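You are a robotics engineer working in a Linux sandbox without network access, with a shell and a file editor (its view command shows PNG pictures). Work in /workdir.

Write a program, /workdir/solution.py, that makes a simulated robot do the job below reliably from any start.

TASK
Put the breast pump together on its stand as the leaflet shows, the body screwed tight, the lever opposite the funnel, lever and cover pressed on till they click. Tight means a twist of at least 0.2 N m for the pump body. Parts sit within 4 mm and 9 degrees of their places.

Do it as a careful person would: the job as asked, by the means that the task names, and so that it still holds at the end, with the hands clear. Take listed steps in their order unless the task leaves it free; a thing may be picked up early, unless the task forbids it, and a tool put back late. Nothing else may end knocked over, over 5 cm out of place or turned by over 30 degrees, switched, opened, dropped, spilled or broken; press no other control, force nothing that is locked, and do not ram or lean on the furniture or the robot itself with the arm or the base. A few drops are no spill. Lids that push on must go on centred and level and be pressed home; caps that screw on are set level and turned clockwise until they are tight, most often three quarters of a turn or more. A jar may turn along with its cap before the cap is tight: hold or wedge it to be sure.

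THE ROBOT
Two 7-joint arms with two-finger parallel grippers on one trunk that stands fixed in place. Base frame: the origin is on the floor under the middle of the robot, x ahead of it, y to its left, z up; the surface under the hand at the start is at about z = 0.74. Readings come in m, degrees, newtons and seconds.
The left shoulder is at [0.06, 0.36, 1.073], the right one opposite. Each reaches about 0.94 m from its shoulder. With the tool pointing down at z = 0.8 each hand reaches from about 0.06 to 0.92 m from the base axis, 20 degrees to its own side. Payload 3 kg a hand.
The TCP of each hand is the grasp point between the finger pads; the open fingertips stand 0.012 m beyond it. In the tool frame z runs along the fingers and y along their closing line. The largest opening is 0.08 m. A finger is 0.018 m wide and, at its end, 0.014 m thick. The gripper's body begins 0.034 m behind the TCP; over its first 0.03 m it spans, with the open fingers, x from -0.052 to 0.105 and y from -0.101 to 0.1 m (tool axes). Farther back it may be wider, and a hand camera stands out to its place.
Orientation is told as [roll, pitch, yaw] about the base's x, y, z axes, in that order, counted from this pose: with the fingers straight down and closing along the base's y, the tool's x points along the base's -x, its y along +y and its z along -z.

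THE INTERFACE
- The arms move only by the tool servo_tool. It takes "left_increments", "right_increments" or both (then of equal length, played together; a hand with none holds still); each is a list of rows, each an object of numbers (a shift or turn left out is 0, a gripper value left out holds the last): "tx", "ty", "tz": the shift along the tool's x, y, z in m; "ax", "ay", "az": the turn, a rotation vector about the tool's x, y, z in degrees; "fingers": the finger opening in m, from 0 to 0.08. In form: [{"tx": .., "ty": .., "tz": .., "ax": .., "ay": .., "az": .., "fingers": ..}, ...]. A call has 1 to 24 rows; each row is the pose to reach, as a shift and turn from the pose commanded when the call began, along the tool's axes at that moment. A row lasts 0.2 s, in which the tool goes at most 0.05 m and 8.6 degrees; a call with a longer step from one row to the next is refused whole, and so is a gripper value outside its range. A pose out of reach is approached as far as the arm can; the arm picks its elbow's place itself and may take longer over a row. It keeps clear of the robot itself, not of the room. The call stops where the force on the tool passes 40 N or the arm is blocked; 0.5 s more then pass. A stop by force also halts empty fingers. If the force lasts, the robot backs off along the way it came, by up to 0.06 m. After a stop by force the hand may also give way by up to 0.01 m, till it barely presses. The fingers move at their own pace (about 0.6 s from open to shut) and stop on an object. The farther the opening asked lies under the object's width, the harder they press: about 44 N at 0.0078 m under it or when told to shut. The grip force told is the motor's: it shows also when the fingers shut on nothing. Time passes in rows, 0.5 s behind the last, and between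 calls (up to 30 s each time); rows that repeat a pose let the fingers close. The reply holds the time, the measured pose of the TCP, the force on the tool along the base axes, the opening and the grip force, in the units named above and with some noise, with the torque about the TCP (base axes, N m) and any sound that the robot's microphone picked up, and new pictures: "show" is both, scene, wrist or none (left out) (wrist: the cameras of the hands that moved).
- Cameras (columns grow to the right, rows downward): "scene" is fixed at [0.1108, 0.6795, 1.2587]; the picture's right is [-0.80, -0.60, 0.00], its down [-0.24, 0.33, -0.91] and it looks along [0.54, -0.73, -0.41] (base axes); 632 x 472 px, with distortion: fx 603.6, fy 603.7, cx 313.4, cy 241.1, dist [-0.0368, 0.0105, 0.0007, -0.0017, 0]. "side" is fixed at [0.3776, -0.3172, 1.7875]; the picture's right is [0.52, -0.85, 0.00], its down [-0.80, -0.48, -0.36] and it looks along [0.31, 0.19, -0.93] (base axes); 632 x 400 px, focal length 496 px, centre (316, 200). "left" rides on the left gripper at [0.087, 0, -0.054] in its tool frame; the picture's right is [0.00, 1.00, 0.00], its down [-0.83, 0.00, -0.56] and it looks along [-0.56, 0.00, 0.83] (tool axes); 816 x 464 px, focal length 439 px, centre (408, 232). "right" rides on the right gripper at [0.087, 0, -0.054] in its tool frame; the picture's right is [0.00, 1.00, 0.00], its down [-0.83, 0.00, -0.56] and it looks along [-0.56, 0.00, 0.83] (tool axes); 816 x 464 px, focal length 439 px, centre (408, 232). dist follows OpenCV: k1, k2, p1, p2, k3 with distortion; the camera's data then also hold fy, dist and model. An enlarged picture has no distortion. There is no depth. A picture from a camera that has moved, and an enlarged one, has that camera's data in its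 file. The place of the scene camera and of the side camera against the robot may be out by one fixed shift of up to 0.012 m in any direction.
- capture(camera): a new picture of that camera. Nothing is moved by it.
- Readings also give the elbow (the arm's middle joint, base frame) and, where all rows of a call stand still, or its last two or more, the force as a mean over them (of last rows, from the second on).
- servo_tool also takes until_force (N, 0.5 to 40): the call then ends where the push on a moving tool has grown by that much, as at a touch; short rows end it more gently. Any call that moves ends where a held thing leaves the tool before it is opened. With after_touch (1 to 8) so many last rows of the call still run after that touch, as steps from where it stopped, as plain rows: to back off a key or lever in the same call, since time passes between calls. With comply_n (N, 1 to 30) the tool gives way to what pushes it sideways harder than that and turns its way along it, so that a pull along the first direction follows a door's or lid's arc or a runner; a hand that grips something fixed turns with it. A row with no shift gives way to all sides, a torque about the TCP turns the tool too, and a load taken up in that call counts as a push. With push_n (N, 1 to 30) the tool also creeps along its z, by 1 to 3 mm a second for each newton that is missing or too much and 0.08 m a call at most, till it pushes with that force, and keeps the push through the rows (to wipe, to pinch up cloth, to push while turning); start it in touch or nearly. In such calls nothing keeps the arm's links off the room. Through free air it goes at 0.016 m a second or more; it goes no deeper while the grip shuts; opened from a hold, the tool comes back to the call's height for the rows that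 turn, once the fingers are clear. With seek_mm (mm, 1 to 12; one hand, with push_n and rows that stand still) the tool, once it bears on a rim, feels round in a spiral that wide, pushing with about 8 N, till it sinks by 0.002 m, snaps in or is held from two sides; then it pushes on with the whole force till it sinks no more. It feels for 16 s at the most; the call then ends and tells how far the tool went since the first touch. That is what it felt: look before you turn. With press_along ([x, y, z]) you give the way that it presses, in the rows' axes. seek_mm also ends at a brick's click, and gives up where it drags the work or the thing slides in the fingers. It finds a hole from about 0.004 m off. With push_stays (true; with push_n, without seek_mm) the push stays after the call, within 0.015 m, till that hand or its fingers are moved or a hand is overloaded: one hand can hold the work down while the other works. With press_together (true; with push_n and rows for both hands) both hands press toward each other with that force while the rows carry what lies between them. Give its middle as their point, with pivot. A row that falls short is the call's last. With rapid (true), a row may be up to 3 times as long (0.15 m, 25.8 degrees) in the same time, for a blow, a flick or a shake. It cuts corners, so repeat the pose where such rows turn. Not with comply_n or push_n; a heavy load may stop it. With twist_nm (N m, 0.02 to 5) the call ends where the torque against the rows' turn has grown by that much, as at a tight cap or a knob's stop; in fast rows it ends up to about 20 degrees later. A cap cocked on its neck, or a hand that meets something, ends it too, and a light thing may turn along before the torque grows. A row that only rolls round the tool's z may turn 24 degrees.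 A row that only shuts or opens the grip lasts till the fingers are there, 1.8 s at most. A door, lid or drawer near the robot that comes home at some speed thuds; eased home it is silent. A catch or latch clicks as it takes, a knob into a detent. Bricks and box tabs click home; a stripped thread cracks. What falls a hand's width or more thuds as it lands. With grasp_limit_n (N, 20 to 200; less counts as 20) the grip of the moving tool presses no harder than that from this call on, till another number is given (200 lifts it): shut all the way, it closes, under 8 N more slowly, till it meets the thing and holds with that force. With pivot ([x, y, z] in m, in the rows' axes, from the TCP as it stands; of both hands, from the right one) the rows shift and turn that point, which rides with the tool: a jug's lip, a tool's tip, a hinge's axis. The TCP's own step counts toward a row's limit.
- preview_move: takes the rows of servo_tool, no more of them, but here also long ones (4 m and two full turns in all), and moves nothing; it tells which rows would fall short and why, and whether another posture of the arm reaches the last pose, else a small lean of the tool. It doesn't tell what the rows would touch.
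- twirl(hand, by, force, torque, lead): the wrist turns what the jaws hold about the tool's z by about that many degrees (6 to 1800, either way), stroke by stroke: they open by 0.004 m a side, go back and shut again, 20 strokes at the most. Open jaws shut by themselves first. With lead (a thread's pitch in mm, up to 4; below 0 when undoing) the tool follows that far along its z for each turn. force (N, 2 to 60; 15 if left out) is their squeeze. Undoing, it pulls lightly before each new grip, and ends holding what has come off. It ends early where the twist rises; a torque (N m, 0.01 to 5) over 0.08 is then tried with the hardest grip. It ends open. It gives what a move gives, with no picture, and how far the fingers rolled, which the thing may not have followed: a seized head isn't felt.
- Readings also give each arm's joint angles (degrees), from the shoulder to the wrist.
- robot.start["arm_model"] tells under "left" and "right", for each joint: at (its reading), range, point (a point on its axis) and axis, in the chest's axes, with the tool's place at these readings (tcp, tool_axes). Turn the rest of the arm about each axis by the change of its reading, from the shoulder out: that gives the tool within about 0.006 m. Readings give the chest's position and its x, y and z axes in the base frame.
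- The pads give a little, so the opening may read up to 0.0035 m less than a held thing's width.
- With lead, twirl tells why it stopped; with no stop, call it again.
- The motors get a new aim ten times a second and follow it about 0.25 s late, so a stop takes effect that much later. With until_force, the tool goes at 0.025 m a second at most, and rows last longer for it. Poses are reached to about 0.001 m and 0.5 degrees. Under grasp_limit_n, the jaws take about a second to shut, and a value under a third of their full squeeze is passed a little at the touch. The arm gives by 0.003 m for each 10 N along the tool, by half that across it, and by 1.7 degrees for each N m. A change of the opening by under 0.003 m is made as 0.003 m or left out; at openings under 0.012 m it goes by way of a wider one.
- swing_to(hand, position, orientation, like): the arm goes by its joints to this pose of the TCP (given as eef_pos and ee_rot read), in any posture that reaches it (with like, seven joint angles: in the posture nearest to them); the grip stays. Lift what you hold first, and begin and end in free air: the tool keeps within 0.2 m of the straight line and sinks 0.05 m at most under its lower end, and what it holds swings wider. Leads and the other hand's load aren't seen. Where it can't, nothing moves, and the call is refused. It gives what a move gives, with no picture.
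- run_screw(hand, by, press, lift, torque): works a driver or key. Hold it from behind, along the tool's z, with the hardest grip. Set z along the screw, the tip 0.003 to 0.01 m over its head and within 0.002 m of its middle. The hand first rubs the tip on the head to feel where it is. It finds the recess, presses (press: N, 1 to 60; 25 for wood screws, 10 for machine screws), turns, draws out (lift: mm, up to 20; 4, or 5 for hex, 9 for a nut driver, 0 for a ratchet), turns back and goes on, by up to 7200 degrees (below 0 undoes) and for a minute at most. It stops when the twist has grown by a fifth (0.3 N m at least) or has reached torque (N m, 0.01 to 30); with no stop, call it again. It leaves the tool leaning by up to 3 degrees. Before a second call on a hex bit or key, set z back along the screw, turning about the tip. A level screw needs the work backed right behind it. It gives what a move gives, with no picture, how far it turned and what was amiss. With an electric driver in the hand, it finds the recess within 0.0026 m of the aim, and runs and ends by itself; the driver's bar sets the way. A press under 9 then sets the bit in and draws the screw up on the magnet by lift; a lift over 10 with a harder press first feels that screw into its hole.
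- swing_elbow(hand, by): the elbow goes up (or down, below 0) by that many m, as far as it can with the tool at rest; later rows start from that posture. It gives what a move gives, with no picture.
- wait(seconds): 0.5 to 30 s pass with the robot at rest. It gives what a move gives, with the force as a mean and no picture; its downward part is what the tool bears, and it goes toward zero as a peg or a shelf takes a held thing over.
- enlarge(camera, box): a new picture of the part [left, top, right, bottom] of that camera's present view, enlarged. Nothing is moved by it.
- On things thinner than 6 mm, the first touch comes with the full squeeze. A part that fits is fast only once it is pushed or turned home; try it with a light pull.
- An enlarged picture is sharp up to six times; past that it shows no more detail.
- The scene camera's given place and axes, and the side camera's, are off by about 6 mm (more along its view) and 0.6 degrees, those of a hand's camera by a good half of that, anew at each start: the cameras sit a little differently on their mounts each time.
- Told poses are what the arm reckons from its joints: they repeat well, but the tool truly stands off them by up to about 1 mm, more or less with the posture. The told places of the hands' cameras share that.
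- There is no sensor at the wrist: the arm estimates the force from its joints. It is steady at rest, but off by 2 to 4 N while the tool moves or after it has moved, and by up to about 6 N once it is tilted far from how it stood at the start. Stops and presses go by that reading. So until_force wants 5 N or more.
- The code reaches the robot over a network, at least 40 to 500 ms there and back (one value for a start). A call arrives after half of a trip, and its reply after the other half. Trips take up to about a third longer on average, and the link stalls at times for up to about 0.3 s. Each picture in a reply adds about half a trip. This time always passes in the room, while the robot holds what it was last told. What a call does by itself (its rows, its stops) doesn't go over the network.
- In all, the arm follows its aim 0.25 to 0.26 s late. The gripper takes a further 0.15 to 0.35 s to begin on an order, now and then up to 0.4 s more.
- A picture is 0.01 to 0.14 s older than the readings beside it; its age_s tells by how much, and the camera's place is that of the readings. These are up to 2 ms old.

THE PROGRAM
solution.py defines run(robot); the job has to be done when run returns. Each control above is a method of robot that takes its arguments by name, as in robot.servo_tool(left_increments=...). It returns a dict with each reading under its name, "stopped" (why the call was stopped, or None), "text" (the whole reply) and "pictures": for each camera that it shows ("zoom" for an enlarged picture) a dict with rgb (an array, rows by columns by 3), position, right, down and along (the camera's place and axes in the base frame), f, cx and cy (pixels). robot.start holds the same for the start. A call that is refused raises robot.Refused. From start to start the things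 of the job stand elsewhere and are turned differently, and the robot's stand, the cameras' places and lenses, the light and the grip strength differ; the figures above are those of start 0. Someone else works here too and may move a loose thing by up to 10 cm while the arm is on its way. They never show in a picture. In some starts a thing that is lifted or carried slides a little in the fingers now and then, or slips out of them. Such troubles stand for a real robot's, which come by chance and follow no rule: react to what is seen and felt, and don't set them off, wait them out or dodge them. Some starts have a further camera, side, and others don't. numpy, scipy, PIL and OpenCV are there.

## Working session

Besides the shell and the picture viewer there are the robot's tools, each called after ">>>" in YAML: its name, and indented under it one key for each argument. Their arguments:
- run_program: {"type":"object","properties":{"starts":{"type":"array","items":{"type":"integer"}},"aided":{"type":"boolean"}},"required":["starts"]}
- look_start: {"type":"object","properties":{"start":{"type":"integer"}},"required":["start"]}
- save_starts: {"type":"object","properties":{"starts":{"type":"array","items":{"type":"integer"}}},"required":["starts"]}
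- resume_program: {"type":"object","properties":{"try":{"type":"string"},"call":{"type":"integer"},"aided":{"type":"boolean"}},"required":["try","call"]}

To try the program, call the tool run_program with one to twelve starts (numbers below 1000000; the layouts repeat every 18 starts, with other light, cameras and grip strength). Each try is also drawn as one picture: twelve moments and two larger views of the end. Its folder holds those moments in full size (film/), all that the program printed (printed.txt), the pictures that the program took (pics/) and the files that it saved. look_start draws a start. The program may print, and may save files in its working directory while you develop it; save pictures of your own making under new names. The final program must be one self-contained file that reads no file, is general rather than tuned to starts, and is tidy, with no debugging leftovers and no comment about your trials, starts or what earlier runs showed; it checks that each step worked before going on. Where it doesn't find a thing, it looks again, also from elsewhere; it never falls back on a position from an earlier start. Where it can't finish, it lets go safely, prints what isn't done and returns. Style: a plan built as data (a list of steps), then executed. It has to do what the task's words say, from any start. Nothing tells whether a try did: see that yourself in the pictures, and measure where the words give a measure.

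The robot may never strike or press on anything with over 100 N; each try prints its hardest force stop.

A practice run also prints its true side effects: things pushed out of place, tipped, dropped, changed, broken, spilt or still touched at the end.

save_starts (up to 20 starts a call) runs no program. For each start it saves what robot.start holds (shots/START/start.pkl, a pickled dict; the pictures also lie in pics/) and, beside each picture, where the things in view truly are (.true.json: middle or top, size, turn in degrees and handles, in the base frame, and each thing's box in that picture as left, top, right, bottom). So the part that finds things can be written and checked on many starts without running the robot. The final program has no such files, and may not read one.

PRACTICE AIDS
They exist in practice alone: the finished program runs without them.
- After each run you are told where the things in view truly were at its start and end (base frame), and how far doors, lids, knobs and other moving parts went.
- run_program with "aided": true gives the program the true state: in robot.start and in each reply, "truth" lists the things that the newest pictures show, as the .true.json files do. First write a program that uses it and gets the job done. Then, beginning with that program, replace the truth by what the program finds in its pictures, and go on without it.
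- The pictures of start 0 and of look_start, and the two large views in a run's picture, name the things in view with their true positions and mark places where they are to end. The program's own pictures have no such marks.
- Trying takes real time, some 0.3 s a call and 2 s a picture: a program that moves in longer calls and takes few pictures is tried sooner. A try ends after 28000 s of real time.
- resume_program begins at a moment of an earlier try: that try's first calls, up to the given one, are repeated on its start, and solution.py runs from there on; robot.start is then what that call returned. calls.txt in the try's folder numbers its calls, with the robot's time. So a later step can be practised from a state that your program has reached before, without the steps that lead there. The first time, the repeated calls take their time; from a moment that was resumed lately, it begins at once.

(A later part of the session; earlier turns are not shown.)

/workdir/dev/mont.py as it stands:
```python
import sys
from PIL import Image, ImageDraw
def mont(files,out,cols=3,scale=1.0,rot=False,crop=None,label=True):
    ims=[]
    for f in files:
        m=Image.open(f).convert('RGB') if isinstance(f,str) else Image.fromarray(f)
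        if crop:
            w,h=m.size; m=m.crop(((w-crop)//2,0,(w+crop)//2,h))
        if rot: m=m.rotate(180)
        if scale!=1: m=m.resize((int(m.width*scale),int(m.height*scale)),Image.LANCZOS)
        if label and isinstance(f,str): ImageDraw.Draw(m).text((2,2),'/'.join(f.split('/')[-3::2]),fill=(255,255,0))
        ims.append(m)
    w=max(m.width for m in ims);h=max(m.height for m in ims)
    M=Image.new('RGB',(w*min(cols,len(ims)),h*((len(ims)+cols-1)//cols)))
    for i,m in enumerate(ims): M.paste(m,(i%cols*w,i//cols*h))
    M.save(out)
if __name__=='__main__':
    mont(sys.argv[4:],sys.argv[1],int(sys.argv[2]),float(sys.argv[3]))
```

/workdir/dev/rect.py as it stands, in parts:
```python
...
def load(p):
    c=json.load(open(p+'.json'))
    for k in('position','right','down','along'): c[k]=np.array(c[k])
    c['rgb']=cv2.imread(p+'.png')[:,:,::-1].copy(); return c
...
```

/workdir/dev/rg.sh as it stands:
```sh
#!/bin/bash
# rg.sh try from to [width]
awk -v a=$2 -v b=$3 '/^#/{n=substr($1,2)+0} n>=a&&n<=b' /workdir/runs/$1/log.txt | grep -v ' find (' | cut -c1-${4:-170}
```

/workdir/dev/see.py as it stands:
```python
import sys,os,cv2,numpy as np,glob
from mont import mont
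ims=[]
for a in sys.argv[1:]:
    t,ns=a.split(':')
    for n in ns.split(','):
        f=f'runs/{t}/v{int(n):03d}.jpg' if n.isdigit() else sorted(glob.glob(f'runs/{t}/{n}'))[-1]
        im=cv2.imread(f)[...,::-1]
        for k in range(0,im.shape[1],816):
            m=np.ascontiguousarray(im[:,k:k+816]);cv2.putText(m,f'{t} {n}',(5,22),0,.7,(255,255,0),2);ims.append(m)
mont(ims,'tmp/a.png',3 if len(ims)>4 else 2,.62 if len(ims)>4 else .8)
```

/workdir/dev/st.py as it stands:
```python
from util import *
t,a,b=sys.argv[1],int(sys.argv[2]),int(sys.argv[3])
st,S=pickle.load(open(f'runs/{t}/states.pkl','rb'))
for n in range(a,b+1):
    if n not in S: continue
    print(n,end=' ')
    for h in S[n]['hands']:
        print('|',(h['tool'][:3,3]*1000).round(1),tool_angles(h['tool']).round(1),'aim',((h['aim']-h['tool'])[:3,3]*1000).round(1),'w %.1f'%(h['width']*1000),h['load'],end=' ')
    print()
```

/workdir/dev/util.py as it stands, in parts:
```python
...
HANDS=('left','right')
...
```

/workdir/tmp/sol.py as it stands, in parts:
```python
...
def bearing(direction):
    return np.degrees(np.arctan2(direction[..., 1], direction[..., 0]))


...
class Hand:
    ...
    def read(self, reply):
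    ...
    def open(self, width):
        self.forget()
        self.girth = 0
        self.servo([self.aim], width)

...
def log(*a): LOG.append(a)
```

View /workdir/tmp/a.png

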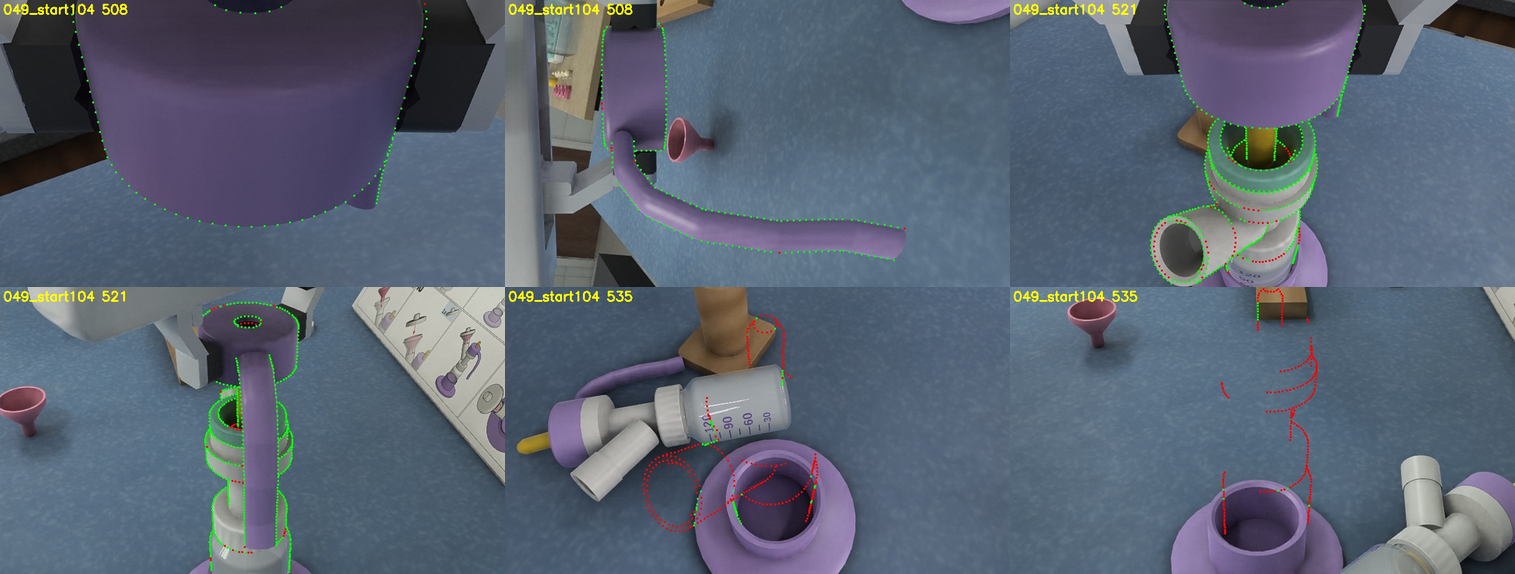

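```bash
cd /workdir && for d in runs/035* runs/036*; do echo == $d; grep -v " find (" $d/log.txt | cut -c1-200 | head -40; sed -n '/^def EXPERIMENT/,$p' $d/solution.py | cut -c1-200; ls $d $d/pics | head -60 | tr '\n' ' '; done
```

```text
== runs/035_start50
#460 664s open [581.7 -148.7 936.3] [0.4 1.5 -152.7] 60.1 [-1.32 -0.79 0.05] [0.21 -0.04 -0.05]
#461 664s TRUTH (bottle [581 -149 799] 93 0) (body [581 -131 873] -90 0) (lever [576 -169 878] -105 0)
#464 666s up20 [581.4 -148.9 956.4] [0.5 1.5 -152.7] 60.1 [-0.9 -0.2 -1.1] [-0.06 -0.08 -0.06]
#465 666s TRUTH (bottle [581 -149 799] 93 0) (body [581 -131 873] -90 0) (lever [576 -169 878] -105 0)
#468 667s 66 [581.3 -149 956.7] [0.4 1.5 -152.7] 66 [-1.29 -0.31 -0.34] [0 -0.07 -0.01]
#469 667s TRUTH (bottle [581 -149 799] 93 0) (body [581 -131 873] -90 0) (lever [576 -169 878] -105 0)
#472 669s 72 [581.3 -149 956.7] [0.4 1.5 -152.7] 72.2 [-1.24 -0.33 -0.34] [0.04 -0.08 -0.04]
#473 669s TRUTH (bottle [581 -149 799] 93 0) (body [581 -131 873] -90 0) (lever [576 -169 878] -105 0)
#476 671s 80 [581.3 -149 956.7] [0.4 1.5 -152.7] 80 [-1.21 -0.35 -0.36] [0.02 -0.05 -0.01]
#477 671s TRUTH (bottle [581 -149 799] 93 0) (body [581 -131 873] -90 0) (lever [576 -169 878] -105 0)
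#479 671s END real 627 cpu 1.02
def EXPERIMENT(robot):
    job = Assembly(robot); h, o = job.hands; lever = job.things['lever']
    def see(tag, dz=0):
        log(tag, h.tool[:3, 3] * 1000, tool_angles(h.tool), h.width * 1000, h.force, h.torque); tru(job, 'bottle', 'body', 'lever')
        pts = h.tool[:3, 3] + 0.04 * np.array(box((-1, 1), (-1, 1), (-.6, .6)))
        shot(job.close_views([h, o], pts), [], job)
    see('open')
    h.slide(frame(0.02 * Z) @ h.aim, 0.01); see('up20')
    h.servo([h.aim], 0.066); see('66')
    h.servo([h.aim], 0.072); see('72')
    h.servo([h.aim], 0.08); see('80')
runs/035_start50: calls.txt film film.png log.txt pics printed.txt solution.py states.pkl v463.jpg v467.jpg v471.jpg v475.jpg v479.jpg  runs/035_start50/pics: 506_scene.json 506_scene.png 507_zoom.json 507_zoom.png 508_zoom.json 508_zoom.png 510_scene.json 510_scene.png 511_zoom.json 511_zoom.png 512_zoom.json 512_zoom.png 514_scene.json 514_scene.png 515_zoom.json 515_zoom.png 516_zoom.json 516_zoom.png 518_scene.json 518_scene.png 519_zoom.json 519_zoom.png 520_zoom.json 520_zoom.png 522_scene.json 522_scene.png 523_zoom.json 523_zoom.png 524_zoom.json 524_zoom.png == runs/036_start50
#462 665s up [580.3 -149.4 992.1] 60.1 [-1.9 0.1 -1.6] [0.06 -0.03 -0.04]
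#463 665s TRUTH (bottle [581 -149 799] 93 0) (body [581 -131 873] -90 0) (lever [576 -169 878] -105 0)
#463 665s watch right 0.371 [0.53 -0.36 1.1] [-0.1 -20.8 75]
#465 667s watch [580.3 -149.4 991.9] 60.1 [-1.7 0.8 -0.5] [0.08 -0.04 0.03]
#466 667s TRUTH (bottle [581 -149 799] 93 0) (body [581 -131 873] -90 0) (lever [576 -169 878] -105 0)
#467 668s wait [580.3 -149.4 991.9] 60.1 [-1.6 0.8 -0.5] [0.06 -0.03 0.04]
#468 668s TRUTH (bottle [581 -149 799] 93 0) (body [581 -131 873] -90 0) (lever [576 -169 878] -105 0)
#469 670s wait [580.3 -149.5 991.9] 60.1 [-1.6 0.8 -0.5] [0.07 -0.03 0.03]
#470 670s TRUTH (bottle [581 -149 799] 93 0) (body [581 -131 873] -90 0) (lever [576 -169 878] -105 0)
#471 671s wait [580.3 -149.4 991.9] 60.1 [-1.6 0.8 -0.5] [0.08 -0.02 0.02]
#472 671s TRUTH (bottle [581 -149 799] 93 0) (body [581 -131 873] -90 0) (lever [576 -169 878] -105 0)
#473 672s wait [580.3 -149.5 991.9] 60.1 [-1.6 0.8 -0.5] [0.06 -0.04 0.04]
#474 672s TRUTH (bottle [581 -149 799] 93 0) (body [581 -131 873] -90 0) (lever [576 -169 878] -105 0)
#475 674s wait [580.3 -149.5 991.9] 60.1 [-1.6 0.8 -0.5] [0.08 -0.01 0]
#476 674s TRUTH (bottle [581 -149 799] 93 0) (body [581 -131 873] -90 0) (lever [576 -169 878] -105 0)
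#477 675s wait [580.3 -149.5 991.9] 60.1 [-1.6 0.8 -0.5] [0.06 -0.03 0.03]
#478 675s TRUTH (bottle [581 -149 799] 93 0) (body [581 -131 873] -90 0) (lever [576 -169 878] -105 0)
#478 675s END real 10 cpu 0.623
def EXPERIMENT(robot):
    job = Assembly(robot); h, o = job.hands; lever = job.things['lever']
    def see(tag, dz=0):
        log(tag, h.tool[:3, 3] * 1000, h.width * 1000, h.force, h.torque); tru(job, 'bottle', 'body', 'lever')
    h.slide(h.arm.behind(h.aim, h.joints, 0.055)[0]); see('up')
    job.onlookers(h, lever.points, h.joints[None]); see('watch')
    for k in range(6):
        job.call('wait', seconds=0.5); see('wait')
runs/036_start50: calls.txt film film.png log.txt pics printed.txt solution.py states.pkl  runs/036_start50/pics: 508_scene.json 508_scene.png 511_scene.json 511_scene.png 513_scene.json 513_scene.png 515_scene.json 515_scene.png 517_scene.json 517_scene.png 519_scene.json 519_scene.png 521_scene.json 521_scene.png 523_scene.json 523_scene.png 
```

```bash
cd /workdir && cat > dev/t39.py <<'E'
from util import *
for d in sorted(glob.glob('runs/0[234]*')):
    try: st,S=pickle.load(open(d+'/states.pkl','rb')); L=open(d+'/log.txt').read().split('\n')
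    except Exception: continue
    step=None
    for k,l in enumerate(L):
        if ' STEP ' in l: step=l.split()[4]
        if step=='lever' and 'heard: snap' in l:
            n=int(l.split()[0][1:])
            for i,h in enumerate(S[n-1]['hands']):
                if h['load']==['lever']:
                    after=[x for x in L[k+1:k+9] if 'review' in x or 'SETBACK' in x or 'pushed' in x]
                    print(d[5:],HANDS[i],'handle in tool %4.0f'%bearing(-h['hold'][:3,0]),'z %.1f'%(h['hold'][2,3]*1000),'w',[round(float(S[m]['hands'][i]['width'])*1000) for m in range(n,n+5) if m in S],' | '.join(' '.join(x.split()[2:8]) for x in after)[:90])
E
python3 dev/t39.py
```

```text
025_start0 left handle in tool -127 z 16.9 w [50, 50, 60, 60, 60] pushed 1 [0.5 2.5 0.8] | review lever 0.748 0.644 [0.4 0.29
025_start1 left handle in tool -172 z 14.1 w [50, 50, 60, 60, 60] pushed 1 [0.4 1.7 0.3] | review lever 0.771 0.626 [0.35 0.34
025_start11 left handle in tool  143 z 17.3 w [50, 50, 60, 60, 60] pushed 1 [0.8 1.8 0.7] | review lever 0.781 0.708 [-0.04 0.42
025_start2 right handle in tool   52 z 17.9 w [50, 50, 60, 60, 60] pushed 1 [-0.13 0.68 0.18] | review lever 0.736 0.687 [0.28 0.27
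025_start3 left handle in tool  147 z 16.7 w [50, 50, 60, 60, 60] pushed 1 [0.06 1.11 0.34] | review lever 0.785 0.683 [0.1 0.38
025_start5 left handle in tool  -11 z 16.9 w [50, 50, 60, 60, 60] pushed 1 [0.78 0.99 0.19] | review lever 0.685 0.611 [0.2 0.1
028_start22 left handle in tool  164 z 17.8 w [50, 50, 60, 60, 60] pushed 1 [0.08 1.03 0.49] | review lever 0.758 0.657 [0.16 0.37
028_start24 left handle in tool  143 z 17.4 w [50, 50, 60, 60, 60] pushed 1 [0.28 1.2 0.44] | review lever 0.737 0.622 [0.23 0.43
028_start26 left handle in tool  143 z 15.1 w [50, 50, 60, 60, 60] pushed 1 [0.26 0.8 0.19] | review lever 0.755 0.647 [0.14 0.23
028_start27 right handle in tool  135 z 17.6 w [50, 50, 60, 60, 60] pushed 1 [-1.4 1.45 0.46] | review lever 0.755 0.666 [0.12 0.48
028_start28 left handle in tool   14 z 17.5 w [50, 50, 59, 59, 59] pushed 1 [-0.5 1.22 0.63] | review lever 0.727 0.704 [0.18 0.21
028_start30 left handle in tool  135 z 17.1 w [50, 50, 60, 60, 60] pushed 1 [0.36 0.7 0.63] | review lever 0.724 0.568 [0.56 0.68
028_start32 left handle in tool  127 z 13.8 w [50, 50, 60, 60, 60] pushed 1 [-0.4 1.8 0.5] | review lever 0.721 0.534 [0.26 0.53
028_start33 left handle in tool  135 z 18.0 w [50, 50, 60, 60, 60] pushed 1 [0.2 2.2 0.6] | review lever 0.8 0.636 [0.35 0.13
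028_start35 left handle in tool  167 z 17.5 w [50, 50, 60, 60, 60] pushed 1 [1.1 1.6 0.4] | review lever 0.76 0.692 [0.2 0.2
029_start25 left handle in tool   11 z 17.7 w [50, 50, 60, 60, 60] pushed 1 [0.23 0.84 0.41] | review lever 0.714 0.665 [0.17 0.14
029_start26 left handle in tool  145 z 19.8 w [49, 49, 59, 59, 59] pushed 1 [0.15 1.05 0.24] | review lever 0.768 0.64 [0.36 0.54
029_start34 left handle in tool  145 z 18.7 w [50, 50, 60, 60, 60] pushed 1 [-0.3 1.5 0.4] | review lever 0.755 0.654 [0.03 0.39
029_start36 left handle in tool  165 z 18.2 w [50, 50, 60, 60, 60] pushed 1 [-0.24 1.28 0.15] | review lever 0.743 0.649 [0.19 0.32
029_start37 left handle in tool  143 z 17.8 w [50, 50, 60, 60, 60] pushed 1 [-0.46 1.46 0.64] | review lever 0.747 0.667 [0.19 0.56
029_start38 left handle in tool  158 z 14.2 w [50, 50, 60, 60, 60] pushed 1 [0.1 2 0.2] | review lever 0.774 0.692 [0.25 0.07
029_start39 right handle in tool  143 z 18.1 w [50, 50, 60, 60, 60] pushed 1 [0.18 1.36 0.18] | review lever 0.74 0.658 [0.37 0.29
029_start40 left handle in tool  143 z 18.4 w [50, 50, 60, 60, 60] pushed 1 [0.1 1.8 0.7] | review lever 0.778 0.673 [0.44 0.14
029_start41 left handle in tool  135 z 17.6 w [50, 50, 60, 60, 60] pushed 1 [0.5 1.16 0.39] | review lever 0.756 0.687 [0.1 0.21
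029_start42 left handle in tool  143 z 18.7 w [50, 50, 60, 60, 60] pushed 1 [0.3 1.02 0.37] | review lever 0.732 0.587 [0.46 0.59
029_start43 left handle in tool    7 z 17.9 w [50, 50, 60, 60, 60] pushed 1 [-0.3 2.2 0.6] | review lever 0.73 0.633 [0.3 0.1
029_start44 left handle in tool  143 z 18.3 w [50, 50, 60, 60, 60] pushed 1 [0.15 0.62 0.48] | review lever 0.807 0.724 [0.18 0.07
030_start40 left handle in tool  165 z 17.8 w [49, 49, 60, 60, 60] pushed 1 [-0.1 2.1 0.5] | review lever 0.758 (0.643) [0.25 0.25
030_start45 right handle in tool  135 z 18.3 w [50, 50, 60, 60, 60] pushed 1 [-0.1 1.9 0.5] | review lever 0.625 (0.534) [0.07 0.69
030_start46 left handle in tool   15 z 18.3 w [50, 50, 60, 60, 60] pushed 1 [-0.79 1.42 0.14] | review lever 0.754 (0.642) [0.24 0.34
030_start47 left handle in tool  143 z 17.7 w [50, 50, 60, 60, 60] pushed 1 [0.4 1.46 0.25] | review lever 0.722 (0.606) [0.25 0.05
030_start48 left handle in tool  135 z 17.7 w [50, 50, 60, 60, 60] pushed 1 [-0.2 2.1 0.5] | review lever 0.78 (0.691) [0.22 0.27
030_start49 left handle in tool  142 z 18.9 w [50, 50, 60, 60, 60] pushed 1 [-1.1 1.9 0.4] | review lever 0.76 (0.631) [0.38 0.51
030_start50 left handle in tool  127 z 18.3 w [50, 50, 60, 60, 60] pushed 1 [-0.8 1.8 0.4] | review lever 0.729 (0.714) [0.01 0.25
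030_start51 left handle in tool  135 z 17.8 w [50, 50, 60, 60, 60] pushed 1 [-0.4 1.7 0.5] | review lever 0.776 (0.649) [0.15 0.36
030_start52 left handle in tool  143 z 18.1 w [50, 50, 60, 60, 60] pushed 1 [-0.12 1.02 0.17] | review lever 0.786 (0.68) [0 0.3
030_start53 left handle in tool  168 z 17.9 w [50, 50, 60, 60, 60] pushed 1 [-0.26 0.94 0.45] | review lever 0.69 (0.573) [0.27 0.35
030_start58 right handle in tool  167 z 17.0 w [49, 49, 59, 59, 59] pushed 1 [0.84 1.47 0.48] | review lever 0.725 (0.655) [0.24 0.29
030_start66 left handle in tool  135 z 18.7 w [50, 50, 60, 60, 60] pushed 1 [0 1.6 0.2] | review lever 0.712 (0.645) [0.2 0.4
031_start40 left handle in tool  165 z 17.4 w [49, 49, 60, 60, 60] pushed 1 [0.2 1.9 0.7] | review lever 0.772 (0.663) [0.34 0.38
031_start46 left handle in tool   15 z 17.2 w [50, 50, 60, 60, 60] pushed 1 [-0.94 1.04 0.16] | review lever 0.765 (0.562) [-0 0.5 | review lever 0.768 (0.64
031_start47 left handle in tool  143 z 17.2 w [50, 50, 60, 60, 60] pushed 1 [0.1 1.6 0.1] | review lever 0.723 (0.566) [0.29 0.32
031_start49 left handle in tool  143 z 19.0 w [50, 50, 60, 60, 60] pushed 1 [-0.7 1.6 0.6] | review lever 0.766 (0.62) [0.42 0.48
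031_start50 left handle in tool  128 z 13.9 w [50, 50, 60, 60, 60] pushed 1 [-0.22 0.57 0.33] | SETBACK the pump isn't where it
031_start51 left handle in tool  134 z 17.9 w [50, 50, 60, 60, 60] pushed 1 [-0.15 1.15 0.31] | review lever 0.775 (0.695) [0.02 0.27
031_start52 left handle in tool  142 z 18.3 w [50, 50, 60, 60, 60] pushed 1 [-0.02 1.14 0.44] | review lever 0.794 (0.684) [0.23 0.1
031_start54 left handle in tool  166 z 16.6 w [50, 50, 59, 59, 59] pushed 1 [-1.05 1.1 0.38] | review lever 0.688 (0.553) [0.13 0.53
031_start55 left handle in tool  145 z 18.8 w [49, 49, 60, 60, 60] pushed 1 [0.03 0.92 0.08] | review lever 0.66 (0.561) [0 0.5
031_start56 left handle in tool -128 z 17.1 w [50, 50, 60, 60, 60] pushed 1 [-0.07 1 0.31] | review lever 0.802 (0.711) [0.21 0.17
031_start66 left handle in tool -165 z 17.3 w [50, 50, 60, 60, 60] pushed 1 [-0.8 1.3 0.57] | review lever 0.683 (0.629) [0.14 0.4
041_start46 left handle in tool   15 z 17.6 w [50, 50, 74, 74, 74] pushed 1 [-0.96 1.27 0.23] | review lever 0.757 (0.657) [0.26 0.12
041_start50 left handle in tool -142 z 15.2 w [50, 50, 74, 74, 74] pushed 1 [-0.9 1.6 0.4] | review lever 0.785 (0.658) [0.12 0.51
041_start51 left handle in tool  -15 z 17.8 w [49, 49, 73, 73, 73] pushed 1 [-0.29 0.5 0.39] | review lever 0.702 (0.724) [0.01 0.23
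041_start53 left handle in tool  164 z 17.2 w [50, 50, 74, 74, 74] pushed 1 [-0.9 1.47 0.23] | review lever 0.666 (0.575) [0.4 0.4
041_start57 left handle in tool  142 z 18.0 w [50, 50, 74, 74, 74] pushed 1 [0.4 2.1 0.4] | review lever 0.728 (0.68) [0.29 0.21
041_start59 left handle in tool  142 z 17.6 w [50, 50, 74, 74, 74] pushed 1 [0.23 1.14 0.23] | review lever 0.655 (0.637) [0.21 0.19
041_start60 left handle in tool  142 z 17.5 w [50, 50, 74, 74, 74] pushed 1 [0.8 0.91 0.21] | review lever 0.732 (0.68) [0.32 0.37
041_start61 left handle in tool   21 z 18.5 w [50, 50, 74, 74, 74] pushed 1 [-0.3 1.6 0.1] | review lever 0.734 (0.662) [0.19 0.66
041_start62 left handle in tool  143 z 18.3 w [50, 50, 74, 74, 74] pushed 1 [-0.3 1.9 0.5] | review lever 0.724 (0.622) [0.12 0.26
041_start63 right handle in tool -173 z 17.0 w [50, 50, 73, 73, 73] pushed 1 [-1.9 1.2 0.2] | review lever 0.765 (0.691) [0.29 0.3
041_start64 left handle in tool   15 z 16.9 w [50, 50, 74, 74, 74] pushed 1 [-0.43 1.28 0.26] | review lever 0.714 (0.648) [0.22 0.2
041_start65 left handle in tool  142 z 19.5 w [50, 50, 74, 74, 74] pushed 1 [-0.18 1.2 0.46] | review lever 0.744 (0.589) [0.1 0.15
048_start76 left handle in tool  165 z 17.5 w [49, 49, 73, 73, 73] pushed 1 [-0.5 2 0.7] | review lever 0.731 (0.604) [0.21 0.23
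048_start85 left handle in tool  142 z 18.2 w [50, 50, 74, 74, 74] pushed 1 [-0.5 2 0.6] | review lever 0.734 (0.644) [0.17 0.35
048_start86 left handle in tool -142 z 14.4 w [50, 50, 74, 74, 74] pushed 1 [-0.8 1.6 0.4] | review lever 0.795 (0.712) [0.11 0.1
048_start88 left handle in tool  142 z 17.2 w [50, 50, 74, 74, 74] pushed 1 [-0.4 1.6 0.5] | review lever 0.73 (0.667) [0.05 0.2
048_start89 left handle in tool  164 z 17.5 w [50, 50, 74, 74, 74] pushed 1 [0.6 2.4 0.4] | review lever 0.744 (0.697) [0.43 0.44
048_start90 left handle in tool  163 z 17.8 w [50, 50, 74, 74, 74] pushed 1 [-0.9 1.8 0.8] | review lever 0.729 (0.668) [0.2 0.33
048_start91 left handle in tool  142 z 17.7 w [50, 50, 74, 74, 74] pushed 1 [-0.5 1.8 0.6] | review lever 0.761 (0.7) [0.26 0.06
048_start95 left handle in tool  142 z 18.4 w [50, 50, 74, 74, 74] pushed 1 [-0.51 1.44 0.8] | review lever 0.681 (0.694) [0.23 0.17
048_start96 left handle in tool  142 z 17.7 w [50, 50, 74, 74, 74] pushed 1 [0.2 1.6 0.3] | review lever 0.756 (0.692) [0.28 0.28
048_start97 left handle in tool   37 z 14.9 w [50, 50, 74, 74, 74] pushed 1 [0.2 1.7 0.2] | review lever 0.721 (0.684) [0.37 0.18
048_start99 right handle in tool -165 z 17.3 w [49, 49, 74, 74, 74] pushed 1 [-0.6 2.1 0.8] | review lever 0.731 (0.694) [0.35 0.18
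049_start100 left handle in tool   12 z 19.0 w [50, 50, 74, 74, 74] pushed 1 [-1.1 1.47 0.08] | review lever 0.707 (0.597) [0.47 0.56
049_start101 left handle in tool  143 z 17.3 w [50, 50, 74, 74, 74] pushed 1 [-0.6 1.7 0.5] | review lever 0.718 (0.606) [0.12 0.11
049_start102 left handle in tool -149 z 18.6 w [50, 50, 74, 74, 74] pushed 1 [-1.7 0.9 0.4] | review lever 0.699 (0.608) [0.4 0.6
049_start103 left handle in tool  142 z 17.9 w [50, 50, 74, 74, 74] pushed 1 [-0.3 2 0.5] | review lever 0.781 (0.67) [0.33 0.53
049_start104 left handle in tool -143 z 14.5 w [50, 50, 74, 74, 74] pushed 1 [-0.9 1.9 0.4] | SETBACK the pump isn't where it
049_start105 left handle in tool  142 z 17.5 w [50, 50, 74, 74, 74] pushed 1 [0.34 1.24 0.49] | review lever 0.792 (0.662) [0.22 0.24
049_start106 left handle in tool  142 z 18.6 w [50, 50, 74, 74, 74] pushed 1 [-0.6 1.7 0.4] | review lever 0.793 (0.693) [0.06 0.28
049_start107 left handle in tool  164 z 17.7 w [50, 50, 74, 74, 74] pushed 1 [-0 1.8 0.5] | review lever 0.717 (0.681) [0.41 0.29
049_start108 left handle in tool  164 z 17.9 w [50, 50, 74, 74, 74] pushed 1 [-1.3 1.9 0.2] | review lever 0.717 (0.655) [0.1 0.35
049_start109 left handle in tool  142 z 18.1 w [50, 50, 74, 74, 74] pushed 1 [-0.6 1.8 0.3] | review lever 0.712 (0.59) [0.08 0.6
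049_start113 left handle in tool  142 z 17.9 w [50, 50, 74, 74, 74] pushed 1 [-0.1 2.2 0.6] | review lever 0.749 (0.638) [0.32 0.33
049_start117 right handle in tool    7 z 17.0 w [50, 50, 74, 74, 74] pushed 1 [-2.1 2.3 0.3] | review lever 0.662 (0.609) [0.36 0.33
```

```bash
cd /workdir && grep "SETBACK" runs/031_start50/log.txt runs/030_start50/log.txt runs/041_start50/log.txt runs/048_start86/log.txt runs/028_start32/log.txt| cut -c1-150 | head -30; dev/rg.sh 031_start50 450 466 200; python3 dev/st.py 031_start50 455 464 | cut -c1-200; sed -n 526,536p runs/049_start104/calls.txt; dev/rg.sh 030_start50 480 620 160 | grep -v "in hand\|line up\|measure" | head -50; rm -f tmp/a.png; python3 dev/see.py 031_start50:$(grep -m1 " lost " runs/031_start50/log.txt | cut -d' ' -f1 | tr -d '#')
```

```text
runs/031_start50/log.txt:#48 71s SETBACK the right hand didn't get hold of a part
runs/031_start50/log.txt:#465 672s SETBACK the pump isn't where it was
runs/031_start50/log.txt:#514 771s SETBACK the right hand met something on its way to a part
runs/031_start50/log.txt:#565 864s SETBACK the right hand met something on its way to a part
runs/031_start50/log.txt:#616 957s SETBACK the right hand met something on its way to a part
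runs/031_start50/log.txt:#667 1050s SETBACK the right hand met something on its way to a part
runs/031_start50/log.txt:#716 1142s SETBACK the right hand met something on its way to a part
runs/031_start50/log.txt:#767 1236s SETBACK the right hand met something on its way to a part
runs/031_start50/log.txt:#818 1328s SETBACK the right hand met something on its way to a part
runs/030_start50/log.txt:#323 489s SETBACK the left hand didn't get hold of a part
runs/030_start50/log.txt:#513 760s SETBACK the pump isn't where it was
runs/030_start50/log.txt:#529 780s SETBACK the pump isn't where it was
runs/030_start50/log.txt:#602 887s SETBACK the pump isn't where it was
runs/030_start50/log.txt:#618 908s SETBACK the pump isn't where it was
runs/030_start50/log.txt:#714 1090s SETBACK the lever doesn't sit right
runs/030_start50/log.txt:#810 1272s SETBACK the pump isn't where it was
runs/030_start50/log.txt:#826 1298s SETBACK the right arm was stopped: stopped in row 3 (right hand): the force on the tool passed its limit at 54 N (
runs/030_start50/log.txt:#839 1313s SETBACK the pump isn't where it was
runs/030_start50/log.txt:#848 1333s SETBACK the right arm was stopped: stopped (right hand): the force on the tool passed its limit at 69 N (the readi
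runs/030_start50/log.txt:#855 1341s SETBACK the right arm was stopped: stopped (right hand): the force on the tool passed its limit at 48 N (the readi
runs/030_start50/log.txt:#862 1349s SETBACK the right arm was stopped: stopped in row 4 (right hand): the force on the tool passed its limit at 84 N (
runs/030_start50/log.txt:#869 1357s SETBACK the right arm was stopped: stopped in row 4 (right hand): the force on the tool passed its limit at 46 N (
runs/041_start50/log.txt:#413 625s SETBACK the left hand didn't get hold of a part
runs/048_start86/log.txt:#46 98s SETBACK the right hand met something on its way to a part
runs/048_start86/log.txt:#568 1063s SETBACK the right arm was stopped: out of reach
#451 654s in hand 0.67 [0.17 0.27 -0.21] [-0.04 -0.08 -0.11] v451.jpg
#451 654s measure (0.703) pump [-0.07 -0.05 -0.23] [-0.03 -0 -0.03] 0.0526 hold [0.09 -0.31 0.04] v451.jpg
#451 654s line up [-0.11 0.43 0.32] [0 0.35 -0]
#453 659s push 1.3 0 give 0.761 [-0.3 -1.7 1.3] 49.9
#454 660s push 5.71 0.4 give 3.36 [-0.3 -1.2 5.7] 49.9
#455 662s push 10.8 0.599 give 6.16 [-0.2 -0.4 10.8] 49.9
#456 663s push 15.4 0.699 give 9.06 [-1.2 -0.2 15.4] 49.9
#457 664s TEXT servo_tool heard: snap
#457 664s push 19.1 1.5 give 11.3 [-2.9 2 19.1] 49.9
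#457 664s pushed 1 [-0.22 0.57 0.33]
#461 669s watch right 0.372 [0.53 -0.36 1.1] [-0.1 -20.8 75]
#465 672s lost 0.207 v465.jpg
#465 672s SETBACK the pump isn't where it was
#466 679s TEXT servo_tool heard: thud
455 | [ 582.4 -148.5  917.6] [   0.4    1.5 -152.5] aim [-0.6  0.8 -6.2] w 49.9 ['lever'] | [ 505.1 -291.7 1080.1] [ -0.3 -20.6  60.1] aim [ 0.3 -0.3  0.1] w 80.0 [] 
456 | [ 582.5 -148.6  917.5] [   0.5    1.5 -152.5] aim [-0.7  0.9 -9.1] w 49.9 ['lever'] | [ 504.9 -291.7 1080.2] [ -0.3 -20.7  60.1] aim [ 0.5 -0.3  0. ] w 80.0 [] 
457 | [ 582.2 -148.8  916.7] [   0.5    1.6 -152.5] aim [ -0.4   1.1 -11.3] w 49.9 ['lever'] | [ 504.8 -291.6 1080.3] [ -0.3 -20.7  60.1] aim [ 0.6 -0.4 -0.1] w 80.0 [] 
458 | [ 582.1 -149.   916.8] [   0.4    1.7 -152.5] aim [ 0.1  0.2 -0.1] w 49.9 [] | [ 505.2 -291.8 1080. ] [ -0.3 -20.6  60. ] aim [ 0.2 -0.2  0.2] w 80.0 [] 
459 | [ 582.  -149.   916.6] [   0.3    1.7 -152.5] aim [0.2 0.2 0.1] w 60.1 [] | [ 505.3 -291.8 1080. ] [ -0.3 -20.6  60. ] aim [ 0.1 -0.2  0.2] w 80.0 [] 
460 | [ 581.9 -148.7  936.2] [   0.3    1.7 -152.5] aim [-0.3 -0.2  0.5] w 60.1 [] | [ 505.3 -291.9 1080. ] [ -0.3 -20.6  60. ] aim [ 0.1 -0.1  0.2] w 80.0 [] 
461 | [ 580.4 -149.5  991.4] [   0.3    1.7 -152.5] aim [-0.4  0.3  0.3] w 60.1 [] | [ 505.4 -291.9 1079.9] [ -0.3 -20.6  60. ] aim [-0.  -0.1  0.3] w 80.0 [] 
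462 | [ 580.2 -149.6  991.2] [   0.3    1.7 -152.5] aim [-0.2  0.4  0.5] w 60.1 [] | [ 525.5 -362.2 1098.2] [  0.1 -20.8  75.2] aim [-0.1 -0.3  0.6] w 80.0 [] 
463 | [ 580.3 -149.5  991.3] [   0.3    1.7 -152.5] aim [-0.3  0.3  0.4] w 60.1 [] | [ 525.6 -361.8 1098.3] [ -0.  -20.8  75. ] aim [-0.2 -0.7  0.5] w 80.0 [] 
464 | [ 580.3 -149.5  991.3] [   0.3    1.7 -152.5] aim [-0.3  0.3  0.4] w 60.1 [] | [ 525.6 -361.8 1098.3] [ -0.  -20.8  75. ] aim [-0.2 -0.7  0.5] w 80.0 [] 
526 835.9 s servo_tool
527 837.4 s servo_tool
528 838.7 s servo_tool
529 839.9 s servo_tool
530 841.0 s servo_tool
531 842.5 s servo_tool
532 843.4 s servo_tool
533 843.7 s enlarge
534 843.9 s enlarge
535 852.6 s servo_tool
536 854.0 s servo_tool
#480 714s push 4.23 2.23 give 1.57 [-0.9 2 4.2] 57
#480 714s pushed 0 [-2.7 0.5 0.2]
#482 715s seen [-1.25 0.29 0.71]
#488 723s watch right 0.893 [0.54 -0.28 1.11] [-0.1 -20.8 75]
#493 730s review funnel 0.61 (0.641) [-0.66 0.71 0.35] 1 v493.jpg
#493 730s STEP insert cushion 0
#493 730s fetch cushion left 1.89 0.0488 [-0 0 49.5] [0 -0 -1] (1.15 inf)
#497 736s inspect 0.881 [412 131.8 761.8] v497.jpg
#500 742s grip 21.1 48.8 [-0.24 0.23 -0.96] 27.8
#505 748s brace right -15.1 0 4.86 [55.6]
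#511 759s grip 51.8 53 [-0.46 -0.44 0.31] 27.6
#513 760s lost 0.288 v513.jpg
#513 760s SETBACK the pump isn't where it was
#520 770s STEP insert cushion 1
#522 772s brace right -5 0 4.99 [55.9]
#527 779s grip 50.8 53 [0.1 -0.87 -0.11] 28
#529 780s lost 0.217 v529.jpg
#529 780s SETBACK the pump isn't where it was
#536 789s aside 0.559 [0.46 0.08 0.74]
#540 796s push -0.45 0 give 0.0107 [-0.43 1.37 -0.45] 21.4
#541 797s push 2.63 0.6 give 1.21 [-2.2 1.5 2.6] 21.4
#542 798s push 4.37 0.6 give 1.99 [-2.6 1.9 4.4] 21.4
#582 849s survey leaflet(950 117 873 0) block(610 276 751 0) post(689 -270 787 0) stand(580 -146 763 0) bottle(580 -145 799 0) valve(580 -145 845 1) body(582 -1
#582 849s STEP insert cushion 2
#582 849s fetch cushion left 1.6 0.0488 [0 0 49.5] [-0 -0 -1] (1.21 inf)
#586 863s inspect 0.882 [460.1 80 761.8] v586.jpg
#589 869s grip 21.4 48.8 [-0.25 0.24 -0.65] 28.5
#594 875s brace right -12.6 0 4.85 [66.1]
#600 886s grip 51.8 53 [0.13 -0.37 0.23] 27.6
#602 887s lost 0.178 v602.jpg
#602 887s SETBACK the pump isn't where it was
#609 896s STEP insert cushion 3
#611 899s brace right 0.0689 -12 6.2 [35.6]
#616 906s grip 51.5 53 [0.03 -0.77 0.78] 28.2
#618 908s lost 0.264 v618.jpg
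#618 908s SETBACK the pump isn't where it was
```

View /workdir/tmp/a.png

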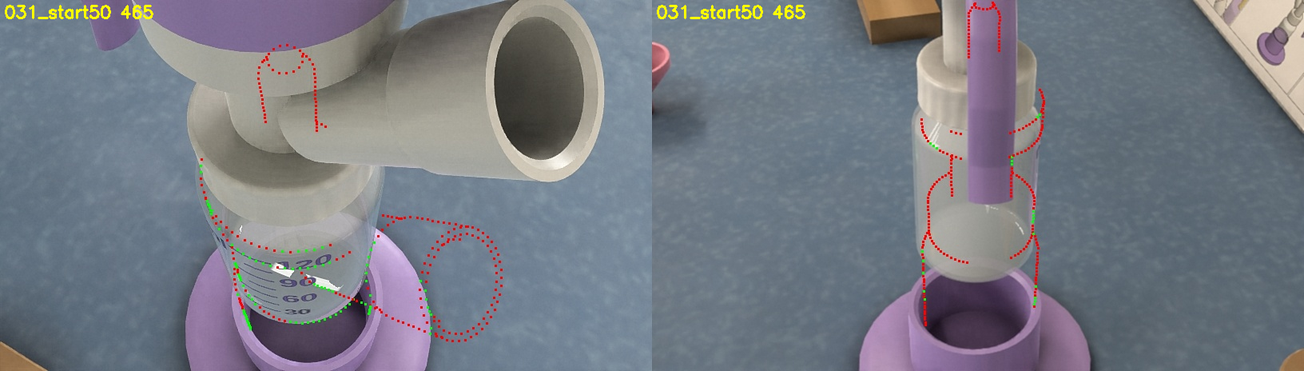

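```bash
cd /workdir && dev/rg.sh 049_start109 385 440 200 | grep "face\|STEP"; dev/rg.sh 049_start109 610 900 420 | grep -v "push\|TEXT" | cut -c1-330 | head -60; grep -h "fetch funnel" runs/049_start109/log.txt | cut -d' ' -f4-13 | sort | uniq -c | sort -rn | head
```

```text
#432 792s STEP face body 0
#432 792s face 4.44 left 200 135
#613 1115s watch right 0.851 [0.56 -0.18 1.12] [0 -20.7 135]
#618 1122s in hand 0.724 [-0.37 -0.12 0.04] [0.36 -0.06 0.38] v618.jpg
#618 1122s measure (0.648) pump [-0.05 -0.39 0.28] [-0.13 0.17 -0.29] 0.32 hold [-0.22 0.33 -0.05] v618.jpg
#618 1122s line up [0.3 -0.2 -11.1] [-0.42 -0.1 -0.73]
#621 1127s in hand 0.724 [0.64 0.3 0.07] [-0.01 0.01 -0.04] v621.jpg
#621 1127s measure (0.652) pump [-0.18 -0.33 0.14] [-0.03 0.08 0] 0.25 hold [0.36 -0.62 -0.12] v621.jpg
#621 1127s line up [0.14 -0.11 0.03] [-0.07 -0.22 0.12]
#632 1150s watch right 0.33 [0.56 -0.18 1.1] [0 -20.7 135]
#634 1150s review lever 0.712 (0.59) [0.08 0.6 0.79] 0.00363 v634.jpg
#634 1150s STEP insert funnel 0
#634 1150s fetch funnel left 20.3 0.0558 [-0 0 65] [0 -0 -1] (inf inf)
#639 1160s inspect 0.723 [528.7 221.3 769.9] v639.jpg
#642 1167s grip 54.1 55.8 [-0.31 0.27 0.15] 29.4
#645 1170s in hand 0.572 [0.46 -0.72 -0.27] [-0.17 -0.02 -0] v645.jpg
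#645 1170s hand over inf [-1 0 -0]
#645 1170s aside 12.2 [0.6 0.04 0.74]
#650 1180s SETBACK the funnel has slipped out of the fingers
#692 1239s survey leaflet(956 120 873 0) block(610 375 751 0) post(645 -172 787 0) stand(401 -50 763 0) bottle(401 -50 799 1) valve(401 -50 846 1) body(386 -61 873 1) diaphragm(401 -50 908 1) stem(402 -49 924 0) lever(419 -38 877 1) cover(749 463 752 0) cushion(419 230 762 0) funnel(601 41 769 0) (([-0 -0 0] [0.49 -0.22 0.15]) (
#692 1239s STEP insert funnel 1
#692 1239s fetch funnel left 20.2 0.0558 [-0 0 65] [0 -0 -1] (inf inf)
#696 1269s inspect 0.706 [600.5 40.2 769.7] v696.jpg
#699 1276s grip 54.7 55.8 [-0.4 0.34 -0.14] 29
#702 1278s in hand 0.617 [0.12 -0.46 -0.03] [-0 0.08 -0] v702.jpg
#702 1278s hand over inf [-1 0 -0]
#702 1278s aside 12.1 [0.6 0.04 0.74]
#712 1294s fetch funnel left 20.2 0.0558 [-0 0 65] [0 -0 -1] (inf inf)
#716 1297s inspect 0.712 [601.7 39.8 769.8] v716.jpg
#719 1304s grip 54.7 55.8 [-0.66 0.38 -0.31] 29.1
#722 1307s in hand 0.627 [0.28 -0.29 -0.2] [-0.03 0.02 -0] v722.jpg
#722 1307s hand over inf [-1 0 -0]
#722 1307s aside 12.1 [0.6 0.04 0.74]
#731 1320s fetch funnel left 20.2 0.0558 [-0 0 65] [0 -0 -1] (inf inf)
#735 1324s inspect 0.713 [602 39.8 769.8] v735.jpg
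#738 1330s grip 54.7 55.8 [-0.36 0.61 -0.39] 29.2
#741 1333s in hand 0.618 [0.67 0.57 0.12] [-0.02 -0.01 -0] v741.jpg
#741 1333s hand over inf [-1 0 -0]
#741 1333s aside 12.1 [0.6 0.04 0.74]
#750 1347s fetch funnel left 20.2 0.0558 [-0 0 65] [0 -0 -1] (inf inf)
#754 1350s inspect 0.706 [601.9 40.1 769.9] v754.jpg
#757 1357s grip 54.7 55.8 [-0.54 0.24 -0.25] 29.4
#760 1360s in hand 0.619 [0.33 -0.1 -0.03] [-0.21 0.13 -0] v760.jpg
#760 1360s hand over inf [-1 0 -0]
#760 1360s aside 12.1 [0.6 0.04 0.74]
#770 1376s fetch funnel left 20.2 0.0558 [-0 0 65] [0 -0 -1] (inf inf)
#774 1379s inspect 0.717 [602.1 39.1 769.7] v774.jpg
#777 1386s grip 56.1 55.8 [-0.53 0.47 -0.01] 28.5
#780 1388s in hand 0.631 [0.6 2 -0.1] [-0.4 -1.8 0] v780.jpg
#780 1388s hand over inf [-1 0 -0]
#780 1388s aside 12.1 [0.6 0.04 0.74]
#789 1402s fetch funnel left 20.2 0.0558 [-0 0 65] [0 -0 -1] (inf inf)
#793 1406s inspect 0.716 [602.1 41.2 769.7] v793.jpg
#796 1413s grip 54.1 55.8 [-0.43 -0.11 -0.15] 29
#799 1415s in hand 0.605 [-0.35 -0.74 0.05] [-0.17 0.44 -0] v799.jpg
#799 1415s hand over inf [-1 0 -0]
#799 1415s aside 12.1 [0.6 0.04 0.74]
#808 1430s fetch funnel left 20.2 0.0558 [-0 0 65] [0 -0 -1] (inf inf)
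#812 1433s inspect 0.705 [601.9 41.3 769.7] v812.jpg
#815 1440s grip 54.1 55.8 [-0.14 0.01 -0.24] 28.7
#818 1442s in hand 0.605 [-0.13 -0.64 0.86] [0.02 0.15 -0] v818.jpg
#818 1442s hand over inf [-1 0 -0]
     29 funnel right 20.2 0.0558 [-0 -0 65] [0 0 -1]
     27 funnel left 20.2 0.0558 [-0 0 65] [0 -0 -1]
      1 funnel left 20.3 0.0558 [-0 0 65] [0 -0 -1]
```

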